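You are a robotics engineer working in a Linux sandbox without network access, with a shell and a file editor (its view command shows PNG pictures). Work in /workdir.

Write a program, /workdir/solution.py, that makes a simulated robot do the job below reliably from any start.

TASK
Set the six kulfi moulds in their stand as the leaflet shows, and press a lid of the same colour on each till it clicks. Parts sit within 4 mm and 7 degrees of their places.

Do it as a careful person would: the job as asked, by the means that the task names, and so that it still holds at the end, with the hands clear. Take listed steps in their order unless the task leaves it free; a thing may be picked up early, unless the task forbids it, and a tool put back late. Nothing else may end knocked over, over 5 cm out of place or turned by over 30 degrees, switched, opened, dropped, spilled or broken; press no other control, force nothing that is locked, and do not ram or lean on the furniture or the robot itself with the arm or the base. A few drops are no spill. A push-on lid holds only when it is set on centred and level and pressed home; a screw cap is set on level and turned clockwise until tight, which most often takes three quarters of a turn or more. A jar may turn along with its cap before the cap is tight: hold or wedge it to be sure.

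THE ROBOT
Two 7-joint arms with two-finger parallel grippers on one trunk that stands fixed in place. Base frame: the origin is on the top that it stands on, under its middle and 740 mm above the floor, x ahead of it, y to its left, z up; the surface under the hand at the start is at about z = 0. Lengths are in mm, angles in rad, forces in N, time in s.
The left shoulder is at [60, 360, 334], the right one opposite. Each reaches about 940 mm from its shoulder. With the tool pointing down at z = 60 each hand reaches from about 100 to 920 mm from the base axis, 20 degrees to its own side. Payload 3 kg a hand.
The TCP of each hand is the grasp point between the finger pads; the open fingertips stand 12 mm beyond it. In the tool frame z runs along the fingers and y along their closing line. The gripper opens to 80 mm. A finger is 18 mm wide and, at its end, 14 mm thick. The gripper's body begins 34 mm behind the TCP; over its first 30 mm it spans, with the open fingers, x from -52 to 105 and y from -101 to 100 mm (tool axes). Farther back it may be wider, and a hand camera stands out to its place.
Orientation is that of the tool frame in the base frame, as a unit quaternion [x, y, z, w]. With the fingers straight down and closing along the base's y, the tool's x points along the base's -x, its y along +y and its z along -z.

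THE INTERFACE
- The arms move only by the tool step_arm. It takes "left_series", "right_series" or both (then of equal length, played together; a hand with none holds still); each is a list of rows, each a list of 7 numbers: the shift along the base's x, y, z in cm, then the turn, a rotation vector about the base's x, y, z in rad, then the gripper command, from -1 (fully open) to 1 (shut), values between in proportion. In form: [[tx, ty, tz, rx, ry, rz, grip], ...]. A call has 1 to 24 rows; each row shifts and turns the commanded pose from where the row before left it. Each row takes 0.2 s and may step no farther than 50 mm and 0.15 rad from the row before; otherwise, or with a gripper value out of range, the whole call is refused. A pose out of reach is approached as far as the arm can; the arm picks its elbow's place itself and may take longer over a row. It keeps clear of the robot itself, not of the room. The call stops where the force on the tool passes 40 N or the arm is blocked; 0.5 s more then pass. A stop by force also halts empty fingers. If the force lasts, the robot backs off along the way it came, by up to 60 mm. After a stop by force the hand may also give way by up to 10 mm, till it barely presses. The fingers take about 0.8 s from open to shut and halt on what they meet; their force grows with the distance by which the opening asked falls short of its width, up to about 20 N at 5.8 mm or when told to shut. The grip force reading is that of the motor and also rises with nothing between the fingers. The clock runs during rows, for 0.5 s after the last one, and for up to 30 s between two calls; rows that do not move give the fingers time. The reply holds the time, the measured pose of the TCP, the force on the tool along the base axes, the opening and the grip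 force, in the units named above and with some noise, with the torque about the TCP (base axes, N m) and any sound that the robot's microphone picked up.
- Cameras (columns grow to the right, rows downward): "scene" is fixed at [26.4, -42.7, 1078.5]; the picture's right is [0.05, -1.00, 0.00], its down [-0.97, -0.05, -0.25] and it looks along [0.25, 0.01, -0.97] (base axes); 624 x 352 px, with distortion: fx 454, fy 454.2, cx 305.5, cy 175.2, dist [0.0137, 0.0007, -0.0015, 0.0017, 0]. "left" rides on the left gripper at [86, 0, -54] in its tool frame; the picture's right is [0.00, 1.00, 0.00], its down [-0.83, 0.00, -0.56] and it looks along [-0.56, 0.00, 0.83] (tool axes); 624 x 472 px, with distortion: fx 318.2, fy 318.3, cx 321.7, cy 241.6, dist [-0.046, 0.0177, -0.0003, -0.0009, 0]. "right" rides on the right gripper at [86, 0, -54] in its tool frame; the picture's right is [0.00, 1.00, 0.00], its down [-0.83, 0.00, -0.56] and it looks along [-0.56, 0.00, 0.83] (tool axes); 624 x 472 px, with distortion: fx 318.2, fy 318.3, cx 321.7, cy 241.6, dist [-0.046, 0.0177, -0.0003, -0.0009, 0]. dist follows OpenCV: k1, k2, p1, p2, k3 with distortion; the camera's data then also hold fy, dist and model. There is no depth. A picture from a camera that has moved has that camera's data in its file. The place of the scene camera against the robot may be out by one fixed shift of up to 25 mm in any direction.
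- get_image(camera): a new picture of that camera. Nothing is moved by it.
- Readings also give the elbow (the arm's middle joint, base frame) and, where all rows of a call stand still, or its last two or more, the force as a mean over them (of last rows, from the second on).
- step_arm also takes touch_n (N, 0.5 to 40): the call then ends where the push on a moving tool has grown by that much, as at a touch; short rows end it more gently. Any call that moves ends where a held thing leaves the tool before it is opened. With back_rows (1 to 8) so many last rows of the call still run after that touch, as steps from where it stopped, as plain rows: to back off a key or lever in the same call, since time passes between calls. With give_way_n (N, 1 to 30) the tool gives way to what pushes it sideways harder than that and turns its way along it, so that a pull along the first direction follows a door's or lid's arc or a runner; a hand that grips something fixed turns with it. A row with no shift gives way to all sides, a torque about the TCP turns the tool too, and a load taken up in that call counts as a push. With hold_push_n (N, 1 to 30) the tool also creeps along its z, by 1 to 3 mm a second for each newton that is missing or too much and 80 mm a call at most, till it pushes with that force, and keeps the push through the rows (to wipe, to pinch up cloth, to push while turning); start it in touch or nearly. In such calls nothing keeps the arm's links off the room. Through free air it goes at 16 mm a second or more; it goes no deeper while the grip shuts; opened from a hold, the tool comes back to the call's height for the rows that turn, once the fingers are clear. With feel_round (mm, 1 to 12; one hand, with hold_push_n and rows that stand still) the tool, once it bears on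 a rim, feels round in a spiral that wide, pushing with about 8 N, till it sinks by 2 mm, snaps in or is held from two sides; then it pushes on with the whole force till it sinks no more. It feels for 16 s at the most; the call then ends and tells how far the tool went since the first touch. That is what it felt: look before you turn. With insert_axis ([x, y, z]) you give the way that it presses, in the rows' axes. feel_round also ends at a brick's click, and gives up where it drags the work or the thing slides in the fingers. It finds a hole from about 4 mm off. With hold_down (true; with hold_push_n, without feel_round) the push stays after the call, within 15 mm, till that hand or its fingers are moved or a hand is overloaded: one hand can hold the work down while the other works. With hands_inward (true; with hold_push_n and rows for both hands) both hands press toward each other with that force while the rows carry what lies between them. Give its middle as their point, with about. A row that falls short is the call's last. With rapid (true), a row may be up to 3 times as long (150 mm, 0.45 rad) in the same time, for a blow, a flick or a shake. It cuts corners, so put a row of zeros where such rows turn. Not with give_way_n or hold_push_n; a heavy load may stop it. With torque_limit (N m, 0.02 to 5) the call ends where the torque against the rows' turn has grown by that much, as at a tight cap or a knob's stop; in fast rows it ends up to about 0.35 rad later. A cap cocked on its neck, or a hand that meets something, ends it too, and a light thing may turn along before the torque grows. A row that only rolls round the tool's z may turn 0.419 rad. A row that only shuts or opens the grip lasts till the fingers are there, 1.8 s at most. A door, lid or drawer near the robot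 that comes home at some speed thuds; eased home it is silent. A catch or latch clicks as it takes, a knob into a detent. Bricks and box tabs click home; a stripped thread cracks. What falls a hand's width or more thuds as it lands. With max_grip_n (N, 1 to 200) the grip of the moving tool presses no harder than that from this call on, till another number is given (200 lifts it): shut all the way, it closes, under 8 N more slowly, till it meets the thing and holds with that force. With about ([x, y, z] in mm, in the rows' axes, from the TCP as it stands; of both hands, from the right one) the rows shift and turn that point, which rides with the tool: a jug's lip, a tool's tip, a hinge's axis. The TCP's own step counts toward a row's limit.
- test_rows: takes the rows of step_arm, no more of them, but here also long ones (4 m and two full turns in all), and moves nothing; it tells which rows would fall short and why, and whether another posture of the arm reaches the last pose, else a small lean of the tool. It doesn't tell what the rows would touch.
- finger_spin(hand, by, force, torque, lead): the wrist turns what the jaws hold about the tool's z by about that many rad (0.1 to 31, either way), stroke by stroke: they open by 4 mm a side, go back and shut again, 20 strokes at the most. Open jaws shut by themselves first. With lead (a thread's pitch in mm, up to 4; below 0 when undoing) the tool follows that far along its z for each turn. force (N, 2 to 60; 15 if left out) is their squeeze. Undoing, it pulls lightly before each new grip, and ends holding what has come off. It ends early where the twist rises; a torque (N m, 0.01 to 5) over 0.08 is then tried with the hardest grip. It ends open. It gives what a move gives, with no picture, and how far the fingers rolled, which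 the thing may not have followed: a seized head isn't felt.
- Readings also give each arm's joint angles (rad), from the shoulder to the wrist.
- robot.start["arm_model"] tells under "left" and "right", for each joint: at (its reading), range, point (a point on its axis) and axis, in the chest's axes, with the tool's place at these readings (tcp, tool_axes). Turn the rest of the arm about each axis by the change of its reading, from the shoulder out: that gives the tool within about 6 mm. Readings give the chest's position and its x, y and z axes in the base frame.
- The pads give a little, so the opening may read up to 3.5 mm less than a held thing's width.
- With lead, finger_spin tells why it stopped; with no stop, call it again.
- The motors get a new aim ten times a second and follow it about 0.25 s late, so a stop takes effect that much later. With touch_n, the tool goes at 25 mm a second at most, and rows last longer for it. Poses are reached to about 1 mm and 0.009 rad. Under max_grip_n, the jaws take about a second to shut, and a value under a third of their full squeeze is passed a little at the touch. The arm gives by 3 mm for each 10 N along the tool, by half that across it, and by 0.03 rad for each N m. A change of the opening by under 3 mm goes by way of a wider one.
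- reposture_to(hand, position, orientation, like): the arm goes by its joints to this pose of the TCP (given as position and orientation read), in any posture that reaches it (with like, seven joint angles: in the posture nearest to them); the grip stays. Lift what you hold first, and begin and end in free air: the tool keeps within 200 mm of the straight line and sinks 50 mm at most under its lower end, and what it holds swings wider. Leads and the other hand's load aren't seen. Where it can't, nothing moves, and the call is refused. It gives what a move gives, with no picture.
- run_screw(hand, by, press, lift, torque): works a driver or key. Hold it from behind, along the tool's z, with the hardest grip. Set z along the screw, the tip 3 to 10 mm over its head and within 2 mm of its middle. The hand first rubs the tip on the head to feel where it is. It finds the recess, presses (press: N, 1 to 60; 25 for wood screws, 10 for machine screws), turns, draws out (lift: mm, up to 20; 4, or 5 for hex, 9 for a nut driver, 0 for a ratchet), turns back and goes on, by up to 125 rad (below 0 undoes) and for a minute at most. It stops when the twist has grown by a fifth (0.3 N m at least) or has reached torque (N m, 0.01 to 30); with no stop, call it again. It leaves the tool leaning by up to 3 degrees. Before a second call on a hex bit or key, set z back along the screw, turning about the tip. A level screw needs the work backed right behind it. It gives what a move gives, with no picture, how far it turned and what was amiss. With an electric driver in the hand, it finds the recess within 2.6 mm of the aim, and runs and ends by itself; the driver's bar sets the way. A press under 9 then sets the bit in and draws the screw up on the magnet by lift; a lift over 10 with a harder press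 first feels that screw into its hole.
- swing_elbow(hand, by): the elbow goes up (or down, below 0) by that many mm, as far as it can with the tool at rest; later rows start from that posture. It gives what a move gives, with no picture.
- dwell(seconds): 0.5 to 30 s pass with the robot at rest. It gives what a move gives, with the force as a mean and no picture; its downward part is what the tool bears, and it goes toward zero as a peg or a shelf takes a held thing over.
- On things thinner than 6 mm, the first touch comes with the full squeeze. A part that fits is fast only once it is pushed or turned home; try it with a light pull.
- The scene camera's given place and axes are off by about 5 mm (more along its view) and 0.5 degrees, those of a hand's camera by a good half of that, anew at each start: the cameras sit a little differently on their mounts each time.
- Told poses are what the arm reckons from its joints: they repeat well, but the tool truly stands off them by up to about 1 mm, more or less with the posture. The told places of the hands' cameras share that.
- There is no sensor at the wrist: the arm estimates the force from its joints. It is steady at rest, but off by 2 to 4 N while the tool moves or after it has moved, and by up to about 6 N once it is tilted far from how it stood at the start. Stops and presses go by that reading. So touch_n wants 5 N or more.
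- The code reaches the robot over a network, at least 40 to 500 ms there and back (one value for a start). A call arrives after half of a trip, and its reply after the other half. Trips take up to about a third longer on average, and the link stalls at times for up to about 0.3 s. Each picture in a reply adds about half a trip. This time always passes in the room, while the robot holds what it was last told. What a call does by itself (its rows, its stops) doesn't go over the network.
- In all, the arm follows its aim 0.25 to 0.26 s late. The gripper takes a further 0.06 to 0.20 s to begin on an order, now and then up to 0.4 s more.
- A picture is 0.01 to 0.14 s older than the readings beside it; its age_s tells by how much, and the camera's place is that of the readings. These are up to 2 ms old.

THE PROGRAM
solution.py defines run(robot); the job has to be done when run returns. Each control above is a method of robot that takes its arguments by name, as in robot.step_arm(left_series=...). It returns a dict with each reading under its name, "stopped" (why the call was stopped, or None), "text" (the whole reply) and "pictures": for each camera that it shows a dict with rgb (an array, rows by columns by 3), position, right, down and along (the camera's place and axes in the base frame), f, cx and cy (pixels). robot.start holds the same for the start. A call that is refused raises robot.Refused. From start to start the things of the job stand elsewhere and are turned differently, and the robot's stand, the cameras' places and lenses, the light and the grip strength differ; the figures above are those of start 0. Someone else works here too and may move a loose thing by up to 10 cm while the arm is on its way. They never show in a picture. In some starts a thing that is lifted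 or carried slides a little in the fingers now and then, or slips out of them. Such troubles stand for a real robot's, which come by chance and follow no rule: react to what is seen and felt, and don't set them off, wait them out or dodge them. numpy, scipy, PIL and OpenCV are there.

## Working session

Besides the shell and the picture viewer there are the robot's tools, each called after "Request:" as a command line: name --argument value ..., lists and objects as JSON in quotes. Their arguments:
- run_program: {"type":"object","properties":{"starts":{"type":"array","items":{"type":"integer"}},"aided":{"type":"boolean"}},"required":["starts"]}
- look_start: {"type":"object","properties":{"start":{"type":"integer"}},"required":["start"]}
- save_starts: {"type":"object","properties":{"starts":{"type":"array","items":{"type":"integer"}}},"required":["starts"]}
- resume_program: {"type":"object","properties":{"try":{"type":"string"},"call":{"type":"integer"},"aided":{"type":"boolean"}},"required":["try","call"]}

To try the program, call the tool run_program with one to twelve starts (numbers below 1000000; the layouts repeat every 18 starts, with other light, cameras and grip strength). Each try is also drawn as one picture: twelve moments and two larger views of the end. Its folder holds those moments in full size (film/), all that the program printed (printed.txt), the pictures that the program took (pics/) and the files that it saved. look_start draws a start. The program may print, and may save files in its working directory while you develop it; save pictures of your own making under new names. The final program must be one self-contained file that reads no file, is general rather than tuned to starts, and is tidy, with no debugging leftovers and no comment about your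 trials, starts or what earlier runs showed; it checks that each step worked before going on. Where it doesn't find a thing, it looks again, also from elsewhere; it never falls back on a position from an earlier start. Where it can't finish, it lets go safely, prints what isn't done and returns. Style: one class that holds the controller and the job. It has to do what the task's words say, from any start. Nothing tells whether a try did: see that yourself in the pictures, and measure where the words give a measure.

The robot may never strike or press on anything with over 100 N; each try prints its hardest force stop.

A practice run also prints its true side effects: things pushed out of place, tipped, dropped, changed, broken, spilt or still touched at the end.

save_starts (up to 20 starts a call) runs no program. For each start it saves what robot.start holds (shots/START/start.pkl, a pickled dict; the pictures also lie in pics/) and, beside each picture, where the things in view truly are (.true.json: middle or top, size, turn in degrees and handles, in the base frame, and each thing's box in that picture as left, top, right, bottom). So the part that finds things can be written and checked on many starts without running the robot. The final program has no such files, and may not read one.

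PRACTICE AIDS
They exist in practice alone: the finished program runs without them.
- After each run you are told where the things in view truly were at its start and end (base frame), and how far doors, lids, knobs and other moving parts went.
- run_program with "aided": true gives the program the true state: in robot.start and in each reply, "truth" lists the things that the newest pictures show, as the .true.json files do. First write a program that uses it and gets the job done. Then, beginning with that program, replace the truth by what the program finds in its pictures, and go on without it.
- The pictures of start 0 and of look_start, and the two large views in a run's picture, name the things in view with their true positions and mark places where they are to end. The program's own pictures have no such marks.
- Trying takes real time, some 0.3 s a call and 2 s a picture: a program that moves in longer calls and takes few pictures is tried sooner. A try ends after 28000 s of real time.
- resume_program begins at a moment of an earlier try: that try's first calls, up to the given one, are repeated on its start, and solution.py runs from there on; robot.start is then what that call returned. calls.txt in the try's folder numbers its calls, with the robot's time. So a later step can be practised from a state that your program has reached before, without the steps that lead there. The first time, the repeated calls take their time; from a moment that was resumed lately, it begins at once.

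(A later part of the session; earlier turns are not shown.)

```bash
cd /workdir && cat src/c_cam.py src/d_parts.py
```

```text
    # ------------------------------------------------------------------ cameras

    def set_up_camera(self, hand):
        """Take a hand camera's mount and white balance from the start's picture."""
        picture = self.robot.start["pictures"][hand]
        tcp, tool = self.pose(hand)[:3], self.tool_axes(self.pose(hand))
        axes = np.array([picture["right"], picture["down"], picture["along"]], float)
        rgb = np.asarray(picture["rgb"], np.float32).reshape(-1, 3)[::7]
        rgb = rgb[(rgb.max(1) < 245) & (rgb.min(1) > 50)]
        gain = np.ones(3, np.float32)
        for spread in (0.3, 0.15):
            shown = rgb * gain
            grey = rgb[np.ptp(shown, axis=1) < spread * shown.max(1)]
            if len(grey) > 200:
                gain = 1 / np.median(grey / grey.mean(1, keepdims=True), axis=0)
        return Record(place=tool.T @ (picture["position"] - tcp), gain=gain, error=np.zeros(6), known=False,
                      axes=Rotation.from_matrix(axes @ tool).as_matrix())

    def make_view(self, hand, picture, tcp, gap):
        """A picture with the tool's pose, its colours in balance and the fingers masked."""
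        mount = self.mounts[hand]
        axes = np.array([picture["right"], picture["down"], picture["along"]], float)
        raw = np.asarray(picture["rgb"], np.float32) / 255
        clipped = np.clip((raw.min(2, keepdims=True) - 0.85) / 0.13, 0, 1)
        rgb = raw * (mount.gain * (1 - clipped) + clipped)
        red, green, blue = np.moveaxis(rgb, 2, 0)
        hue, saturation, value = cv2.split(cv2.cvtColor(cv2.GaussianBlur(rgb, (0, 0), 0.6), cv2.COLOR_RGB2HSV))
        colours = {name: ((hue > low) & (hue < high) & (saturation > least) & (value > 0.06)).astype(np.float32)
                   for name, (low, high, least) in COLOURS.items()}
        view = Record(hand=hand, tcp=np.array(tcp, float), lens=picture, rgb=rgb, colours=colours,
                      hue=hue, saturation=saturation, value=value,
                      tool=Rotation.from_matrix(axes.T @ mount.axes).as_matrix(),
                      tones=np.dstack([(red + green + blue) / 3, red - green, green - blue]),
                      clear=np.ones(rgb.shape[:2], np.uint8))
        for side in (1, -1):
            corners = [(x * wide, side * (gap / 2 + y), z) for x in (-1, 1)
                       for wide, y, z in ((10, -2, 13), (10, 16, 13), (10, -2, -9), (14, 2, -40), (14, 32, -40))]
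            self.blank(view, view.clear, view.tcp + np.array(corners) @ view.tool.T)
        return view

    def look(self, hand):
        picture = self.robot.get_image(camera=hand)["pictures"][hand]
        return self.make_view(hand, picture, self.pose(hand)[:3], self.gap(hand))

    def eye(self, view, error=None):
        """The camera's place and its axes (as rows) for a view."""
        mount = self.mounts[view.hand]
        error = mount.error if error is None else error
        tool = view.tool @ Rotation.from_rotvec(error[3:]).as_matrix()
        return view.tcp + view.tool @ (mount.place + error[:3]), mount.axes @ tool.T

    def project(self, view, points, error=None):
        """Pixels of points in the base frame; what lies outside the lens's field lands far off."""
        origin, axes = self.eye(view, error)
        x, y, depth = np.moveaxis((np.asarray(points, float) - origin) @ axes.T, -1, 0)
        depth = np.maximum(depth, np.hypot(x, y) / 6 + 1e-6)
        x, y = x / depth, y / depth
        lens = view.lens
        k1, k2, p1, p2, k3 = lens.get("dist", np.zeros(5))
        r2 = np.minimum(x * x + y * y, 2.0)
        scale = 1 + r2 * (k1 + r2 * (k2 + r2 * k3))
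        u = x * scale + 2 * p1 * x * y + p2 * (r2 + 2 * x * x)
        v = y * scale + 2 * p2 * x * y + p1 * (r2 + 2 * y * y)
        return np.stack([lens["f"] * u + lens["cx"], lens.get("fy", lens["f"]) * v + lens["cy"]], -1)

    def rays(self, view, pixels):
        """The directions in which these pixels look, in the base frame."""
        lens = view.lens
        matrix = np.array([[lens["f"], 0, lens["cx"]], [0, lens.get("fy", lens["f"]), lens["cy"]], [0, 0, 1]])
        flat = cv2.undistortPoints(np.array(pixels, float)[:, None], matrix, np.array(lens.get("dist", np.zeros(5))))
        return np.c_[flat[:, 0], np.ones(len(flat))] @ self.eye(view)[1]

    @staticmethod
    def patches(view, colour, largest, least_fill):
        """The centres of the patches of a colour in a picture."""
        mask = view.colours[colour].astype(np.uint8) * view.clear
        _, _, stats, centres = cv2.connectedComponentsWithStats(mask)
        return [centre for centre, (_, _, width, height, area) in zip(centres[1:], stats[1:])
                if 80 < area < largest and area > least_fill * width * height]

    def blank(self, view, mask, points):
        """Clear the outline of a convex body in a picture's mask."""
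        hull = cv2.convexHull(self.project(view, points).astype(np.float32))
        cv2.fillConvexPoly(mask, np.round(hull).astype(np.int32), 0)

    @staticmethod
    def sample(image, pixels):
        """The image at an array of pixel places; 0 outside it."""
        grid = np.asarray(pixels, np.float32).reshape(len(pixels), -1, 2)
        return cv2.remap(image, grid, None, cv2.INTER_LINEAR).reshape(pixels.shape[:-1] + image.shape[2:])

    # ------------------------------------------------------------------ edge models

    @staticmethod
    def turn(yaw):
        c, s = np.cos(yaw), np.sin(yaw)
        return np.array([[c, -s, 0.0], [s, c, 0.0], [0.0, 0.0, 1.0]])

    @staticmethod
    def ring(radius, z, count=60):
        """Points of a level circle, and its outward directions."""
        angle = np.arange(count) * 2 * np.pi / count
        outward = np.stack([np.cos(angle), np.sin(angle), np.zeros(count)], 1)
        return radius * outward + z * UP, outward

    @staticmethod
    def rectangle(half, z, corner=3.0, step=5.0):
        """Points along the sides of a level rectangle, and its outward directions."""
        points, outward = [], []
        for k, sign in itertools.product((0, 1), (1, -1)):
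            normal, along = sign * np.eye(3)[k], np.eye(3)[1 - k]
            span = half[1 - k] - corner
            for t in np.linspace(-span, span, int(2 * span / step)):
                points.append(half[k] * normal + t * along + z * UP)
                outward.append(normal)
        return np.array(points), np.array(outward)

    def stand_edges(self, eye=None):
        """The top plate's edges with their tangents; its lower edges too where the eye sees them."""
        circle, outward = self.ring(HOLE_RADIUS, 0, 32)
        pieces = [self.rectangle(STAND_HALF, 0)] + [(circle + (u, v, 0), -outward) for hole, (u, v) in enumerate(HOLES)
                                                    if (hole, "mould") not in self.seated]
        points, outward = (np.vstack(column) for column in zip(*pieces))
        if eye is not None:
            shown = np.sum(outward * (eye - points), 1) > 0.2 * eye[2]
            points, outward = np.vstack([points, points[shown] - PLATE * UP]), np.vstack([outward, outward[shown]])
        return points, np.cross(UP, outward)

    def filled_stand_edges(self, eye=None):
        """The stand's edges, and those of the tops of the parts that sit in it."""
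        pieces = [self.stand_edges(eye)]
        for hole, kind in self.seated:
            if kind == "lid" or (hole, "lid") not in self.seated:
                circle, outward = self.ring(RADIUS[kind] - 0.5, SEATED[kind] - STAND_TOP - 1, 32)
                pieces.append((circle + (*HOLES[hole], 0), np.cross(UP, outward)))
        return [np.vstack(column) for column in zip(*pieces)]

    def tray_edges(self, eye=None):
        pieces = [self.rectangle(np.subtract(TRAY_HALF, inset), 0, corner=18.0) for inset in (0.0, 3.0)]
        points, outward = (np.vstack(column) for column in zip(*pieces))
        return points, np.cross(UP, outward)

    def part_edges(self, kind, eye, lowest=-np.inf):
        """A part's outline and the edge of its top face, as seen from the eye in the part's frame."""
        profile = PROFILE[kind]
        rings = [self.ring(radius, z) for radius, z in profile]
        outward = rings[0][1]
        around = np.cross(UP, outward)
        facing = [np.full(len(outward), eye[2])]
        for (r0, z0), (r1, z1), (points, _) in zip(profile, profile[1:], rings):
            facing.append(np.sum(((z0 - z1) * outward + (r1 - r0) * UP) * (eye - points), 1))
        facing.append(np.full(len(outward), profile[-1][1] - eye[2]))
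        pieces = []
        for k, (points, _) in enumerate(rings):
            shown = (facing[k] > 0) != (facing[k + 1] > 0)
            if kind == "lid" and k != 1:
                shown |= (facing[0 if k == 0 else -1] > 0) & (facing[2] > 0)
            pieces.append((points[shown], around[shown]))
        wall, (top, foot) = facing[2], (rings[1][0], rings[2][0])
        for i in np.flatnonzero((wall > 0) != np.roll(wall > 0, -1)):
            j = (i + 1) % len(wall)
            share = wall[i] / (wall[i] - wall[j])
            a, b = (ends[i] + share * (ends[j] - ends[i]) for ends in (top, foot))
            steps = np.arange(2.0, np.linalg.norm(b - a) - 1, 3.0)[:, None]
            along = (b - a) / np.linalg.norm(b - a)
            pieces.append((a + steps * along, np.tile(along, (len(steps), 1))))
        if kind == "mould" and eye[2] > 0:
            mouth, filling = self.ring(*MOUTH)[0], self.ring(*FILLING)[0]
            far = np.sum(outward * (eye - mouth), 1) < 0
            pieces.append((np.where(far[:, None], filling, mouth), around))
        points, tangents = (np.vstack(column) for column in zip(*pieces))
        return points[points[:, 2] > lowest], tangents[points[:, 2] > lowest]

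    # ------------------------------------------------------------------ finding and fitting models

    def edge_lines(self, view, points, tangents, reach):
        """The strength of colour edges along lines across a model's edges."""
        pixels = self.project(view, points)
        along = self.project(view, points + 0.1 * tangents) - pixels
        along /= np.linalg.norm(along, axis=1, keepdims=True) + 1e-9
        normals = along[:, ::-1] * (1, -1)
        offsets = np.arange(-np.ceil(reach) - 3, np.ceil(reach) + 3.1, 0.25)
        lines = pixels[:, None] + offsets[:, None] * normals[:, None]
        tones = sum(self.sample(view.tones, lines + shift * along[:, None]) for shift in (-1, 0, 1)) / 3
        slope = ndimage.gaussian_filter1d(tones, 2.0, axis=1, order=1, mode="nearest") * 4
        strength = np.linalg.norm(slope, axis=2)
        clear = ndimage.minimum_filter1d(self.sample(view.clear, lines), 17, axis=1) > 0
        return Record(pixels=pixels, normals=normals, offsets=offsets, strength=strength * clear, clear=clear)

    @staticmethod
    def nearest_edges(lines, expected, window):
        """For each line the offset of the best edge near the expected one, and how far to trust it."""
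        strength, rows = lines.strength, np.arange(len(expected))
        peak = (strength > np.roll(strength, 1, 1)) & (strength >= np.roll(strength, -1, 1))
        peak[:, [0, -1]] = False
        score = peak * strength * np.exp(-0.5 * ((lines.offsets - expected[:, None]) / window) ** 2)
        best = np.clip(score.argmax(1), 1, strength.shape[1] - 2)
        a, b, c = (strength[rows, best + k] for k in (-1, 0, 1))
        found = lines.offsets[best] + 0.25 * np.clip(0.5 * (c - a) / (2 * b - a - c + 1e-9), -1, 1)
        trust = b * b / (b * b + 0.02 ** 2) * (np.abs(found - expected) < 2.5 * window) * (score.max(1) > 0)
        return found, trust

    def fit(self, view, edges, place, guess, span):
        """Fit an edge model's pose: search a grid within span of the guess, then refine.

        place(values) gives the model's origin and axes, edges(eye) its edges in its own frame.
        """
        guess, span = np.array(guess, float), np.array(span, float)
        values = guess.copy()
        for stage in range(4):
            origin, axes = place(values)
            local, tangents = edges(axes.T @ (self.eye(view)[0] - origin))
            pixels = self.project(view, origin + local @ axes.T)
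            moved = [place(values + step) for step in np.diag(span) * 0.01]
            motion = np.stack([(self.project(view, o + local @ a.T) - pixels) * 100 for o, a in moved], 2)
            reach = min(np.abs(motion).sum(2).max(), 40.0) if stage == 0 else 3.0
            lines = self.edge_lines(view, origin + local @ axes.T, tangents @ axes.T, reach)
            seen = lines.clear[:, len(lines.offsets) // 2]
            if seen.sum() < 12:
                return Record(values=guess, support=0.0, seen=0.0, place=place(guess))
            jacobian = np.einsum("ni,nik->nk", lines.normals, motion)
            change = self.grid_search(lines, jacobian, seen) if stage == 0 else np.zeros(len(span))
            for window in ((1.5, 1.0) if stage < 2 else (1.0, 0.7)):
                found, trust = self.nearest_edges(lines, jacobian @ change, window)
                for _ in range(3):
                    weight = trust / (1 + ((found - jacobian @ change) / (0.5 * window)) ** 2)
                    weighted = jacobian.T * weight
                    change = np.linalg.solve(weighted @ jacobian + np.eye(len(span)),
                                             weighted @ found - (values - guess) / span)
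            values = values + change * span
        close = trust * (np.abs(found - jacobian @ change) < 1.0)
        return Record(values=values, place=place(values), support=close[seen].mean(), seen=seen.mean(),
                      local=local, normals=lines.normals, weight=weight,
                      pixels=lines.pixels + found[:, None] * lines.normals)

    @staticmethod
    def grid_search(lines, jacobian, seen):
        """The change, within plus or minus one for each value, that puts most of a model on edges."""
        sway = np.sqrt(np.mean(jacobian[seen] ** 2, 0))
        step = max(0.7, (np.prod(2 * sway + 1) / 6000) ** (1 / len(sway)))
        axes = [np.linspace(-1, 1, 2 * int(round(s / step)) + 1) if s > step / 2 else [0.0] for s in sway]
        grid = np.array(list(itertools.product(*axes)))
        votes = ndimage.gaussian_filter1d(lines.strength / (lines.strength + 0.03), 2 * step, axis=1)
        index = np.round((grid @ jacobian.T - lines.offsets[0]) * 4).astype(int)
        score = votes[np.arange(len(votes)), np.clip(index, 0, votes.shape[1] - 1)].mean(1)
        return grid[np.argmax(score * (1 - 0.02 * np.sum(grid ** 2, 1)))]

    def top_view(self, view, z, step):
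        """The directions of a picture's edges, laid out on the level plane at height z."""
        origin = self.eye(view)[0]
        reach = 1.6 * origin[2]
        x = np.arange(max(origin[0] - reach, TABLE[0]), min(origin[0] + reach, TABLE[1]), step)
        y = np.arange(max(origin[1] - reach, TABLE[2]), min(origin[1] + reach, TABLE[3]), step)
        points = np.stack(np.broadcast_arrays(x[:, None], y[None], z), -1)
        pixels = self.project(view, points)
        blur = max(0.3, 0.4 * step * view.lens["f"] / (origin[2] - z))
        tones = cv2.GaussianBlur(self.sample(cv2.GaussianBlur(view.tones, (0, 0), blur), pixels), (0, 0), 0.7)
        clear = cv2.erode(self.sample(view.clear, pixels), np.ones((5, 5), np.uint8))
        dx, dy = np.gradient(tones, axis=(0, 1))
        energy = np.sum(dx * dx + dy * dy, 2)
        scale = clear / (energy + 0.025 ** 2)
        return Record(x=x, y=y, step=step, field=(np.sum(dx * dx - dy * dy, 2) * scale, np.sum(2 * dx * dy, 2) * scale))

    @staticmethod
    def match(top, points, tangents):
        """How well level edges fit a top view, for every place of their origin."""
        half = int(np.abs(points[:, :2]).max() / top.step) + 2
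        rows, columns = (np.round(points[:, :2] / top.step).astype(int) + half).T
        pattern = (tangents[:, 1] ** 2 - tangents[:, 0] ** 2, -2 * tangents[:, 0] * tangents[:, 1])
        score = 0
        for field, weights in zip(top.field, pattern):
            kernel = np.zeros((2 * half + 1,) * 2, np.float32)
            np.add.at(kernel, (rows, columns), weights)
            score = score + cv2.filter2D(field.astype(np.float32), -1, kernel, borderType=cv2.BORDER_CONSTANT)
        return score

    def level_place(self, values):
        """The pose of something level, from its x, y, z and yaw."""
        return np.array(values[:3]), self.turn(values[3])

    def find_level(self, view, edges, z, leeway, heading=0.0):
        """Search a whole picture for a level model at height z, turned up to a quarter turn from the heading."""
        points, tangents = edges()
        layers = [(self.top_view(view, z + rise, 3.0), points[:, 2] == rise) for rise in np.unique(points[:, 2])]
        peaks = []
        for yaw in heading + np.radians(np.arange(-90, 90, 2.5)):
            axes = self.turn(yaw)
            score = sum(self.match(top, points[on] @ axes.T, tangents[on] @ axes.T) for top, on in layers)
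            i, j = np.unravel_index(score.argmax(), score.shape)
            peaks.append((score[i, j], layers[0][0].x[i], layers[0][0].y[j], z, yaw))
        return self.fit(view, edges, self.level_place, max(peaks)[1:], (5, 5, leeway, 0.03))

    def adjust_mount(self, hand, fits):
        """Find the camera's true seat from views of the stand at several turns of the wrist."""
        def misfit(values):
            origin, axes = self.level_place((*values[:2], STAND_TOP, values[2]))
            errors = [np.sqrt(fit.weight) * np.sum(fit.normals * (
                self.project(view, origin + fit.local @ axes.T, values[3:]) - fit.pixels), 1) for view, fit in fits]
            return np.concatenate(errors + [values[3:] / (5.0, 5.0, 5.0, 0.006, 0.006, 0.002)])

        x, y, _, yaw = fits[0][1].values
        best = least_squares(misfit, [x, y, yaw, *self.mounts[hand].error],
                             x_scale=[1, 1, 0.01, 1, 1, 1, 0.003, 0.003, 0.003])
        self.mounts[hand].error = best.x[3:]
        return best.x[:3], np.sqrt(np.mean(best.fun ** 2))


    # ------------------------------------------------------------------ moulds and lids in a picture

    def body(self, part, margin=0.0):
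        """Points on the circles of a part, in the base frame."""
        local = np.vstack([self.ring(radius + margin, z + margin * (1 if z > -5 else -1), 24)[0]
                           for radius, z in PROFILE[part.kind][1:]])
        return part.origin + local @ part.axes.T

    @staticmethod
    def middle(part):
        return part.origin - HEIGHT[part.kind] / 2 * part.axes[:, 2]

    @staticmethod
    def lying(part):
        return part.axes[2, 2] < 0.5

    def known_parts(self):
        return [*self.parts, *self.seated.values()]

    def without(self, view, parts=(), bodies=()):
        """The view with some parts, and other bodies given by their corners, masked."""
        masked = Record(**{**vars(view), "clear": view.clear.copy()})
        for points in [*bodies, *(self.body(part, 1.5) for part in parts)]:
            self.blank(view, masked.clear, points)
        return masked

    def colour_at(self, view, kind, origin, axes, lowest=-np.inf):
        """The colour that a part's skin shows at this pose, and on what share of it."""
        eye = axes.T @ (self.eye(view)[0] - origin)
        (r0, z0), (r1, z1) = PROFILE[kind][1:]
        glancing = abs(eye[2]) < 0.68 * np.linalg.norm(eye)  # gloss then hides the colour of the top
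        points = [self.ring(radius, 0, 24)[0] for radius in ((21.6,) if kind == "mould" else (8, 15, 21))
                  if not glancing]
        for share in ((0.1, 0.25, 0.4, 0.55, 0.7) if kind == "mould" else (0.4,)):
            circle, outward = self.ring(r0 + share * (r1 - r0), z0 + share * (z1 - z0), 24)
            ray = (eye - circle) / np.linalg.norm(eye - circle, axis=1, keepdims=True)
            facing = np.sum((outward + (r1 - r0) / (z0 - z1) * UP) * ray, 1)
            points.append(circle[(facing > 0.12) & (circle[:, 2] > lowest)])
        pixels = self.project(view, origin + np.vstack(points + [np.zeros((0, 3))]) @ axes.T)
        pixels = pixels[self.sample(view.clear, pixels) > 0] if len(pixels) else pixels
        if len(pixels) < 6:
            return None, 0.0
        shares = {name: self.sample(mask, pixels).mean() for name, mask in view.colours.items()}
        return max(shares.items(), key=lambda item: item[1])

    def fit_part(self, view, kind, place, guess, span, lowest=-np.inf):
        """Fit a part's pose; its score tells how well edges and colour bear the fit out."""
        part = self.fit(view, lambda eye: self.part_edges(kind, eye, lowest), place, guess, span)
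        part.kind, (part.origin, part.axes) = kind, part.place
        part.colour, share = self.colour_at(view, kind, part.origin, part.axes, lowest)
        part.score = part.support * min(1.0, share / 0.7)
        part.distance = np.linalg.norm(part.origin - self.eye(view)[0])
        return part

    def stands_out(self, view, part):
        """Whether a part's colour ends at its outline, as that of a fold in a cloth doesn't."""
        halo = cv2.convexHull(self.project(view, self.body(part, 7.0)).astype(np.float32))[:, 0]
        return self.sample(view.colours[part.colour] * view.clear, halo).mean() < 0.15

    @staticmethod
    def upright_place(values):
        return np.array(values), np.eye(3)

    def find_upright_parts(self, view):
        """The moulds and lids that stand on the table or on a tray."""
        parts = []
        for kind in PROFILE:
            z = HEIGHT[kind] + TRAY_FLOOR / 2
            top = self.top_view(view, z, 2.0)
            circle, outward = self.ring(RADIUS[kind] - 1.2, 0)
            score = self.match(top, circle, np.cross(UP, outward)) / len(circle)
            for i, j in np.argwhere((score > 0.25) & (score == ndimage.maximum_filter(score, 9))):
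                guess = np.array([top.x[i], top.y[j], z])
                if self.colour_at(view, kind, guess, np.eye(3))[1] > 0.4:
                    parts.append(self.fit_part(view, kind, self.upright_place, guess, (4, 4, 2)))
        return parts

    def locate_parts(self, views):
        """The parts on which two views from different places agree."""
        sightings = [(part, self.eye(view)[0]) for view in views for part in self.find_upright_parts(view)
                     if part.score > (0.5 if part.kind == "lid" else 0.4) and self.stands_out(view, part)]
        pairs = [(a, b) for (a, here), (b, there) in itertools.combinations(sightings, 2)
                 if (a.kind, a.colour) == (b.kind, b.colour) and np.linalg.norm(here - there) > 90
                 and np.linalg.norm((a.origin - b.origin)[:2]) < 6]
        parts = []
        for pair in sorted(pairs, key=lambda pair: -pair[0].score - pair[1].score):
            part = min(pair, key=lambda part: part.distance)
            twins = sum((other.kind, other.colour) == (part.kind, part.colour) for other in parts)
            if twins < 2 and all(np.linalg.norm((part.origin - other.origin)[:2]) > 35 for other in parts):
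                parts.append(part)
        return parts

    def fit_loose(self, view, part, span, lean):
        """Fit a part in any attitude, from a guess at it; a fit that reaches into the table scores less."""
        def place(values):
            axes = part.axes @ Rotation.from_rotvec((values[3], values[4], 0.0)).as_matrix()
            return values[:3] + HEIGHT[part.kind] / 2 * axes[:, 2], axes

        fit = self.fit_part(view, part.kind, place, (*self.middle(part), 0.0, 0.0), (*span, lean, lean))
        fit.score *= np.exp(-(min(0.0, self.body(fit)[:, 2].min()) / (0.04 * fit.distance)) ** 4)
        return fit

    @staticmethod
    def turned_over(part):
        return Record(**{**vars(part), "origin": part.origin - HEIGHT[part.kind] * part.axes[:, 2],
                         "axes": part.axes * (1, -1, -1)})

    def hollowness(self, view, lid):
        """How much darker a band is, on the far side of a lid's upper face, than what lies on both sides of it."""
        x, y, _ = (lid.origin - self.eye(view)[0]) @ lid.axes
        angles, radii = np.arctan2(y, x) + np.linspace(-0.7, 0.7, 15), np.arange(4.0, 25.0, 0.5)
        local = radii[:, None, None] * np.c_[np.cos(angles), np.sin(angles), 0 * angles]
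        shade = np.median(self.sample(view.tones, self.project(view, lid.origin + local @ lid.axes.T))[..., 0], 1)
        banks = np.minimum(np.maximum.accumulate(shade), np.maximum.accumulate(shade[::-1])[::-1])
        return np.max(1 - shade / (banks + 1e-6))

    def colour_spots(self, views, colour):
        """Places at which the lines of sight to patches of a colour meet, each with the two views."""
        sights = [(view, self.eye(view)[0], self.rays(view, [centre])[0])
                  for view in views for centre in self.patches(view, colour, 6000, 0.3)]
        meetings = []
        for (first, a, u), (second, b, v) in itertools.combinations(sights, 2):
            if np.linalg.norm(a - b) > 90:
                s, t = np.linalg.lstsq(np.c_[u, -v], b - a, rcond=None)[0]
                spot, miss = (a + s * u + b + t * v) / 2, np.linalg.norm(a + s * u - b - t * v)
                if miss < 12 and -5 < spot[2] < 115 and spot[0] > TABLE[0]:
                    meetings.append((s + t + 20 * miss, spot, (first, second) if s < t else (second, first)))
        spots = []
        for _, spot, pair in sorted(meetings, key=lambda meeting: meeting[0]):
            if all(np.linalg.norm(spot - other) > 15 for other, _ in spots):
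                spots.append((spot, pair))
        return spots[:6]

    def fit_any_way(self, view, kind, middle):
        """Fits of a part about this middle from guesses in all attitudes, the best first."""
        attitudes = [Rotation.from_euler("ZY", (heading, tilt)).as_matrix() for tilt, count in ATTITUDES[kind]
                     for heading in np.arange(count) * 2 * np.pi / count]
        guesses = [Record(kind=kind, origin=middle + HEIGHT[kind] / 2 * axes[:, 2], axes=axes) for axes in attitudes]
        return sorted((self.fit_loose(view, guess, (6, 6, 6), 0.15) for guess in guesses), key=lambda fit: -fit.score)

    def find_stray(self, views, kind, colour):
        """A part that may have fallen over or landed on something; or None."""
        found = []
        for spot, (near, far) in self.colour_spots(views, colour):
            for fit in self.fit_any_way(near, kind, spot)[:4]:
                check = self.fit_loose(far, fit, (3, 3, 3), 0.08)
                part = self.fit_loose(near, check, (1, 1, 1), 0.03)
                if (part.colour == check.colour == colour and self.body(part)[:, 2].min() > -8
                        and self.stands_out(near, part)):
                    found.append((min(part.score, check.score) * min(1.0, part.seen / 0.6), part))
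        score, part = max(found, key=lambda item: item[0], default=(0.0, None))
        return part if score > 0.4 else None
```

```bash
cd /workdir && cat src/e_table.py src/f_plan.py
```

```text
    # ------------------------------------------------------------------ the leaflet, the trays and other things

    def leaflet_place(self, values):
        """The pose of the leaflet's sheet, from the middle of its foot and its yaw."""
        lean = Rotation.from_euler("y", LEAFLET_LEAN).as_matrix()
        return np.array([values[0], values[1], 0.0]), self.turn(values[2]) @ lean

    @staticmethod
    def leaflet_edges(eye=None):
        foot = [(0, y, 0) for y in np.arange(5 - LEAFLET_HALF, LEAFLET_HALF, 6)]
        sides = [(0, side * LEAFLET_HALF, z) for side in (1, -1) for z in np.arange(5, LEAFLET_HEIGHT, 5)]
        return np.array(foot + sides), np.array([(0, 1.0, 0)] * len(foot) + [(0, 0, 1.0)] * len(sides))

    def read_leaflet(self, view):
        """The leaflet's pose, with the colour that its picture from above gives each hole; or None."""
        blobs = [(centre, colour) for colour in COLOURS for centre in self.patches(view, colour, 3000, 0.62)]
        eye = self.eye(view)[0]
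        for seed, _ in blobs if len(blobs) >= len(DISCS) else []:
            group = sorted(blobs, key=lambda blob: np.linalg.norm(blob[0] - seed))[:len(DISCS)]
            pixels = np.array([centre for centre, _ in group])
            rays = self.rays(view, pixels)
            spots = (eye + rays * (55 - eye[2]) / rays[:, 2:])[:, :2]
            along = np.linalg.svd(spots - spots.mean(0))[2][0]
            along *= np.sign(along[1])
            rows = np.argsort(-spots @ (along[1], -along[0])).reshape(2, 3)
            order = np.concatenate([row[np.argsort(spots[row] @ along)] for row in rows])

            def misfit(values):
                origin, frame = self.leaflet_place(values)
                return (self.project(view, origin + np.array(DISCS) @ frame.T) - pixels[order]).ravel()

            best = least_squares(misfit, [*(spots.mean(0) - DISCS[1][1] * along), np.arctan2(-along[0], along[1])])
            if np.abs(best.fun).max() < 3.0:
                leaflet = self.fit(view, self.leaflet_edges, self.leaflet_place, best.x, (5, 6, 0.03))
                leaflet.colours = [group[k][1] for k in order]
                return leaflet
        return None

    def leaflet_points(self):
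        """Points on the leaflet's sheet and on the prop behind it."""
        x, y, yaw = self.leaflet.values
        ridge = LEAFLET_HEIGHT * np.tan(LEAFLET_LEAN)
        local = [(foot + share * (ridge - foot), across, share * LEAFLET_HEIGHT) for foot in (0, LEAFLET_DEPTH)
                 for share in np.linspace(0, 1, 24) for across in np.linspace(-LEAFLET_HALF, LEAFLET_HALF, 31)]
        return (x, y, 0) + np.array(local) @ self.turn(yaw).T

    def block(self, values, half):
        """The corners of a level box that stands on the table, given the pose of its top."""
        origin, axes = self.level_place(values)
        return origin + np.array(list(itertools.product((-half[0], half[0]), (-half[1], half[1]),
                                                        (0, -origin[2])))) @ axes.T

    def carve_clutter(self, view):
        """Strike off the clutter map the space through which this view sees bare wood, or a thing that is known."""
        wood = (view.hue > 11) & (view.hue < 32) & (view.saturation > 0.15) & (view.saturation < 0.7)
        if wood.any():
            wood &= view.saturation > 0.7 * np.median(view.saturation[wood])
        unknown = 1 - cv2.morphologyEx(wood.astype(np.uint8), cv2.MORPH_OPEN, np.ones((7, 7), np.uint8))
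        bodies = [self.body(part, 4) for part in self.known_parts()] + [self.block(self.stand, np.add(STAND_HALF, 5))]
        for points in bodies + [self.block(tray, np.add(TRAY_HALF, 6)) for tray in self.trays]:
            self.blank(view, unknown, points)
        self.clutter &= self.sample((1 - unknown) * view.clear, self.project(view, SPACE)) == 0

    def clutter_points(self):
        """Points on the outside of the space that has never been seen empty and rests on the table."""
        ground = self.clutter[..., 0].copy()
        if self.leaflet:
            ground &= KDTree(self.leaflet_points()[:, :2]).query(SPACE[:, :, 0, :2])[0] > 20
        ground = ndimage.binary_dilation(ndimage.binary_opening(ground, np.ones((3, 3))), np.ones((9, 9)))
        solid = self.clutter & ground[..., None]
        return SPACE[solid & ~ndimage.binary_erosion(solid)]

    # ------------------------------------------------------------------ keeping clear

    def hole_centre(self, hole, z):
        return np.array([*self.stand[:2], z]) + self.turn(self.stand[3]) @ (*HOLES[hole], 0)

    def floor_at(self, point):
        """The height of what lies under a point: a tray's floor, or the table."""
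        inside = [np.all(np.abs((point - tray[:3]) @ self.turn(tray[3]))[:2] < TRAY_HALF) for tray in self.trays]
        return TRAY_FLOOR if any(inside) else 0.0

    def obstacles(self, hand, but=()):
        """Points on all that the hand has to miss, each with the room to leave round it, and on the clutter."""
        columns = [(0, 0, 0), *(SHOULDER * (1, side, 0) for side in SIDE.values())]
        pieces = [(self.ring(65, z, 24)[0] + foot, 10.0) for foot in columns for z in range(0, 400, 25)]
        other = self.viewpoint(OTHER[hand], *VIEWPOINTS[-1])
        for low, high in HAND_BOXES:
            local = list(itertools.product(*(np.linspace(a, b, 5) for a, b in zip(low, high))))
            pieces.append((other[:3] + np.array(local) @ self.tool_axes(other).T, 25.0))
        if self.leaflet:
            pieces.append((self.leaflet_points(), 14.0))
        for tray in self.trays:
            rim = self.rectangle(np.subtract(TRAY_HALF, 3), -4, corner=4.0, step=4.0)[0]
            pieces.append((tray[:3] + rim @ self.turn(tray[3]).T, 5.0))
        if self.stand is not None:
            plate = [self.rectangle(np.subtract(STAND_HALF, inset), z, corner=0.0, step=6.0)[0]
                     for inset, z in ((0, -42), (0, -28), (0, -14), (0, -2), (15, -2), (35, -2), (55, -2))]
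            pieces.append((self.stand[:3] + np.vstack(plate) @ self.turn(self.stand[3]).T, 4.0))
        for part in self.known_parts():
            if not any(part is spared for spared in but):
                (r0, z0), (r1, z1) = PROFILE[part.kind][1:]
                rings = [self.ring(r0 + share * (r1 - r0), z0 + share * (z1 - z0), 30)[0]
                         for share in np.linspace(0, 1, int(HEIGHT[part.kind] / 12) + 2)]
                pieces.append((part.origin + np.vstack(rings + [self.ring(11, -1, 8)[0]]) @ part.axes.T, 2.0))
        solid = np.vstack([points for points, _ in pieces])
        return Record(points=solid, tree=KDTree(solid), clutter=self.clutter_points(),
                      room=np.concatenate([np.full(len(points), room) for points, room in pieces]))

    def crowding(self, world, pose, gap, load=None):
        """How tight it is round the hand and its load at a pose: 0 with ample room, infinite in touch."""
        tool = self.tool_axes(pose)
        boxes = [(pose[:3], tool, low, high, 4.0) for low, high in HAND_BOXES]
        for sign in (1, -1):
            for width, out, z0, z1 in ((9, 14, -9, 12), (11, 22, -20, -9), (13, 30, -34, -20)):
                y0, y1 = sorted((sign * min(gap / 2, 25), sign * (gap / 2 + out)))  # with the way that they shut
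                boxes.append((pose[:3], tool, (-width, y0, z0), (width, y1, z1), 0.0))
        if load:
            radius, carried = RADIUS[load.kind], self.carried(load, pose)
            boxes.append((carried.origin, carried.axes, (-radius, -radius, -HEIGHT[load.kind]), (radius, radius, 0), 0))
        near = np.linalg.norm(world.points - (pose[:3] - 90 * tool[:, 2]), axis=1) < 240
        clutter = world.clutter[np.linalg.norm(world.clutter - (pose[:3] - 50 * tool[:, 2]), axis=1) < 160]
        points, room, cost = np.vstack([world.points[near], clutter]), world.room[near], 0.0
        for origin, axes, low, high, margin in boxes:
            local = (points - origin) @ axes
            beyond = np.maximum(low - local, local - high)
            distance = np.linalg.norm(np.maximum(beyond, 0), axis=1) + np.minimum(beyond.max(1), 0) - margin
            clearance = np.min(distance[:len(room)] - room, initial=np.inf)
            if clearance < 0 or origin[2] + np.minimum(axes[2] * low, axes[2] * high).sum() < margin:
                return np.inf
            cost += max(0.0, 1 - clearance / (12 + 4 * margin)) ** 2
            cost += max(0.0, 1.5 - np.min(distance[len(room):], initial=np.inf) / 8)
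        return cost

    def screening(self, hand, world, pose, part):
        """How much stands between the hand's camera at a pose and a part: from 0 to 1."""
        eye = pose[:3] + self.tool_axes(pose) @ self.mounts[hand].place
        line = np.linspace(part.origin + 15 * UP, eye, 12)
        return max(0.0, 1 - world.tree.query(line)[0].min() / 20)

    def strain(self, hand, pose):
        """How near the arm is to the ends of its range at a pose: 0 at ease, infinite beyond them."""
        along = self.tool_axes(pose)[:, 2]
        flange = pose[:3] - 207 * along - SHOULDER * (1, SIDE[hand], 1)
        outward = flange - (flange @ along) * along
        wrist = flange - 88 * outward / np.linalg.norm(outward)
        span = np.linalg.norm(wrist)
        forearm = np.arccos(min(1.0, (span ** 2 + FOREARM ** 2 - UPPER_ARM ** 2) / (2 * span * FOREARM))) + 0.21
        bend = np.arccos(wrist @ along / span) - forearm
        twist = SIDE[hand] * (pose[3] - self.azimuth(hand, pose))
        slack = np.array([(span - 203) / 60, (705 - span) / 60, (bend + 0.5) / 0.35, (twist + 3.45) / 0.6,
                          (1.9 - twist) / 0.5, (SIDE[hand] * pose[1] + 400) / 200, (wrist[2] + 185) / 40])
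        return np.inf if slack.min() < 0 else np.sum(np.maximum(0, 1 - slack) ** 2) + 0.02 * twist ** 2

    @staticmethod
    def alike(a, b):
        return np.linalg.norm((a - b)[:2]) < 70 and np.abs(a - b)[3:] @ (1, 3, 3) < 0.5

    def trouble(self, hand, world, poses, gap, load=None):
        """The cost of the worst of these poses, and more where something went wrong before."""
        worst = max(self.strain(hand, pose) for pose in poses)
        for pose in poses[::-1]:
            if worst < np.inf:
                worst = max(worst, self.strain(hand, pose) + self.crowding(world, pose, gap, load))
        return worst + 1.5 * sum(side == hand and self.alike(pose, poses[-1]) for side, pose in self.failures)

    def yaws(self, hand, point):
        return self.azimuth(hand, point) + SIDE[hand] * np.radians(np.arange(-190, 101, 10))

    def routes(self, hand, world, goal):
        """Clear ways to a pose, each a list of poses: the straight one first, then by way of a corner."""
        start, gap = self.pose(hand), max(self.gap(hand), 40 * (1 - self.grip[hand]))
        ways = [[goal]]
        for z in (max(start[2], goal[2]), 200.0, HIGH):
            up, over = (pose + max(0.0, z - pose[2]) * RISE for pose in (start, goal))
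            ways.append([up, over, goal])
            for x, share in itertools.product((290.0, 350.0, 410.0, 470.0), (0.2, 0.5, 0.8)):
                corner = np.r_[x, (up + share * (over - up))[1:]]
                ways.append([up, corner, over, goal])
                ways.append([up, np.r_[corner[:3], up[3:]], np.r_[corner[:3], over[3:]], over, goal])
        ways = [[b for a, b in zip([start, *way], way) if np.abs(b - a).max() > 1e-6] or [goal] for way in ways]
        ways.sort(key=lambda way: np.linalg.norm(np.diff([start, *way], axis=0) * (1, 1, 1, 60, 60, 60), axis=1).sum())
        ends = max(self.crowding(world, pose, gap, self.held) for pose in (start, goal))
        for allowed in (min(ends, 3.0) + 0.4, 1e3):
            for way in ways:
                poses = self.spaced(start, way, 25.0, 0.25)
                if all(self.strain(hand, pose) < np.inf for pose in poses[2:]) and all(
                        self.crowding(world, pose, gap, self.held) <= allowed for pose in poses):
                    yield way

    def try_travel(self, hand, poses):
        """Go to the first of these poses, if there is a clear way and the arm can follow the rest too."""
        self.park(OTHER[hand])
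        for way in itertools.islice(self.routes(hand, self.obstacles(hand), poses[0]), 2):
            if self.in_reach(hand, way + poses[1:]):
                self.move(hand, way)
                return True
        return False

    def travel(self, hand, choices):
        if not any(self.try_travel(hand, poses) for poses in choices):
            raise self.Setback(f"the {hand} hand has no clear way")

    def viewpoint(self, hand, x, y, pitch):
        return np.array([x, SIDE[hand] * y, HIGH, 0.0, pitch, 0.0])

    def park(self, hand):
        """Take a hand up and to its own side, with its elbow on top."""
        home, start = self.viewpoint(hand, *VIEWPOINTS[-1]), self.pose(hand)
        if np.linalg.norm((start - home)[:3]) < 20:
            return
        joints = self.reading[f"{hand}_joint angles"]
        wound = abs(joints[2]) > 1.0 or abs(joints[4]) > 2.0
        if start[2] < MEETING[2] - 40:
            goal = self.viewpoint(hand, *VIEWPOINTS[-2]) if wound else home
            ways = itertools.islice(self.routes(hand, self.obstacles(hand), goal), 4)
            way = next((way for way in ways if self.in_reach(hand, way)), None)
            if way:
                self.move(hand, way)
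            else:
                self.glide(hand, [np.r_[start[:2], HIGH, start[3:]]])
                wound = True
        if wound or abs(start[4]) + abs(start[5]) > 1.2:
            if not self.swing(hand, home[:3], self.tool_axes(home), POSTURE):
                self.unwind(hand)
        if np.linalg.norm((self.pose(hand) - home)[:3]) > 20:
            self.move(hand, [home])

    def best_few(self, options, count=5):
        """The cheapest of some (cost, poses), leaving out those much like a cheaper one."""
        chosen = []
        for cost, poses in sorted(options, key=lambda option: option[0]):
            if cost < np.inf and not any(self.alike(poses[-1], other[-1]) for _, other in chosen):
                chosen.append((cost, poses))
        return chosen[:count]
```

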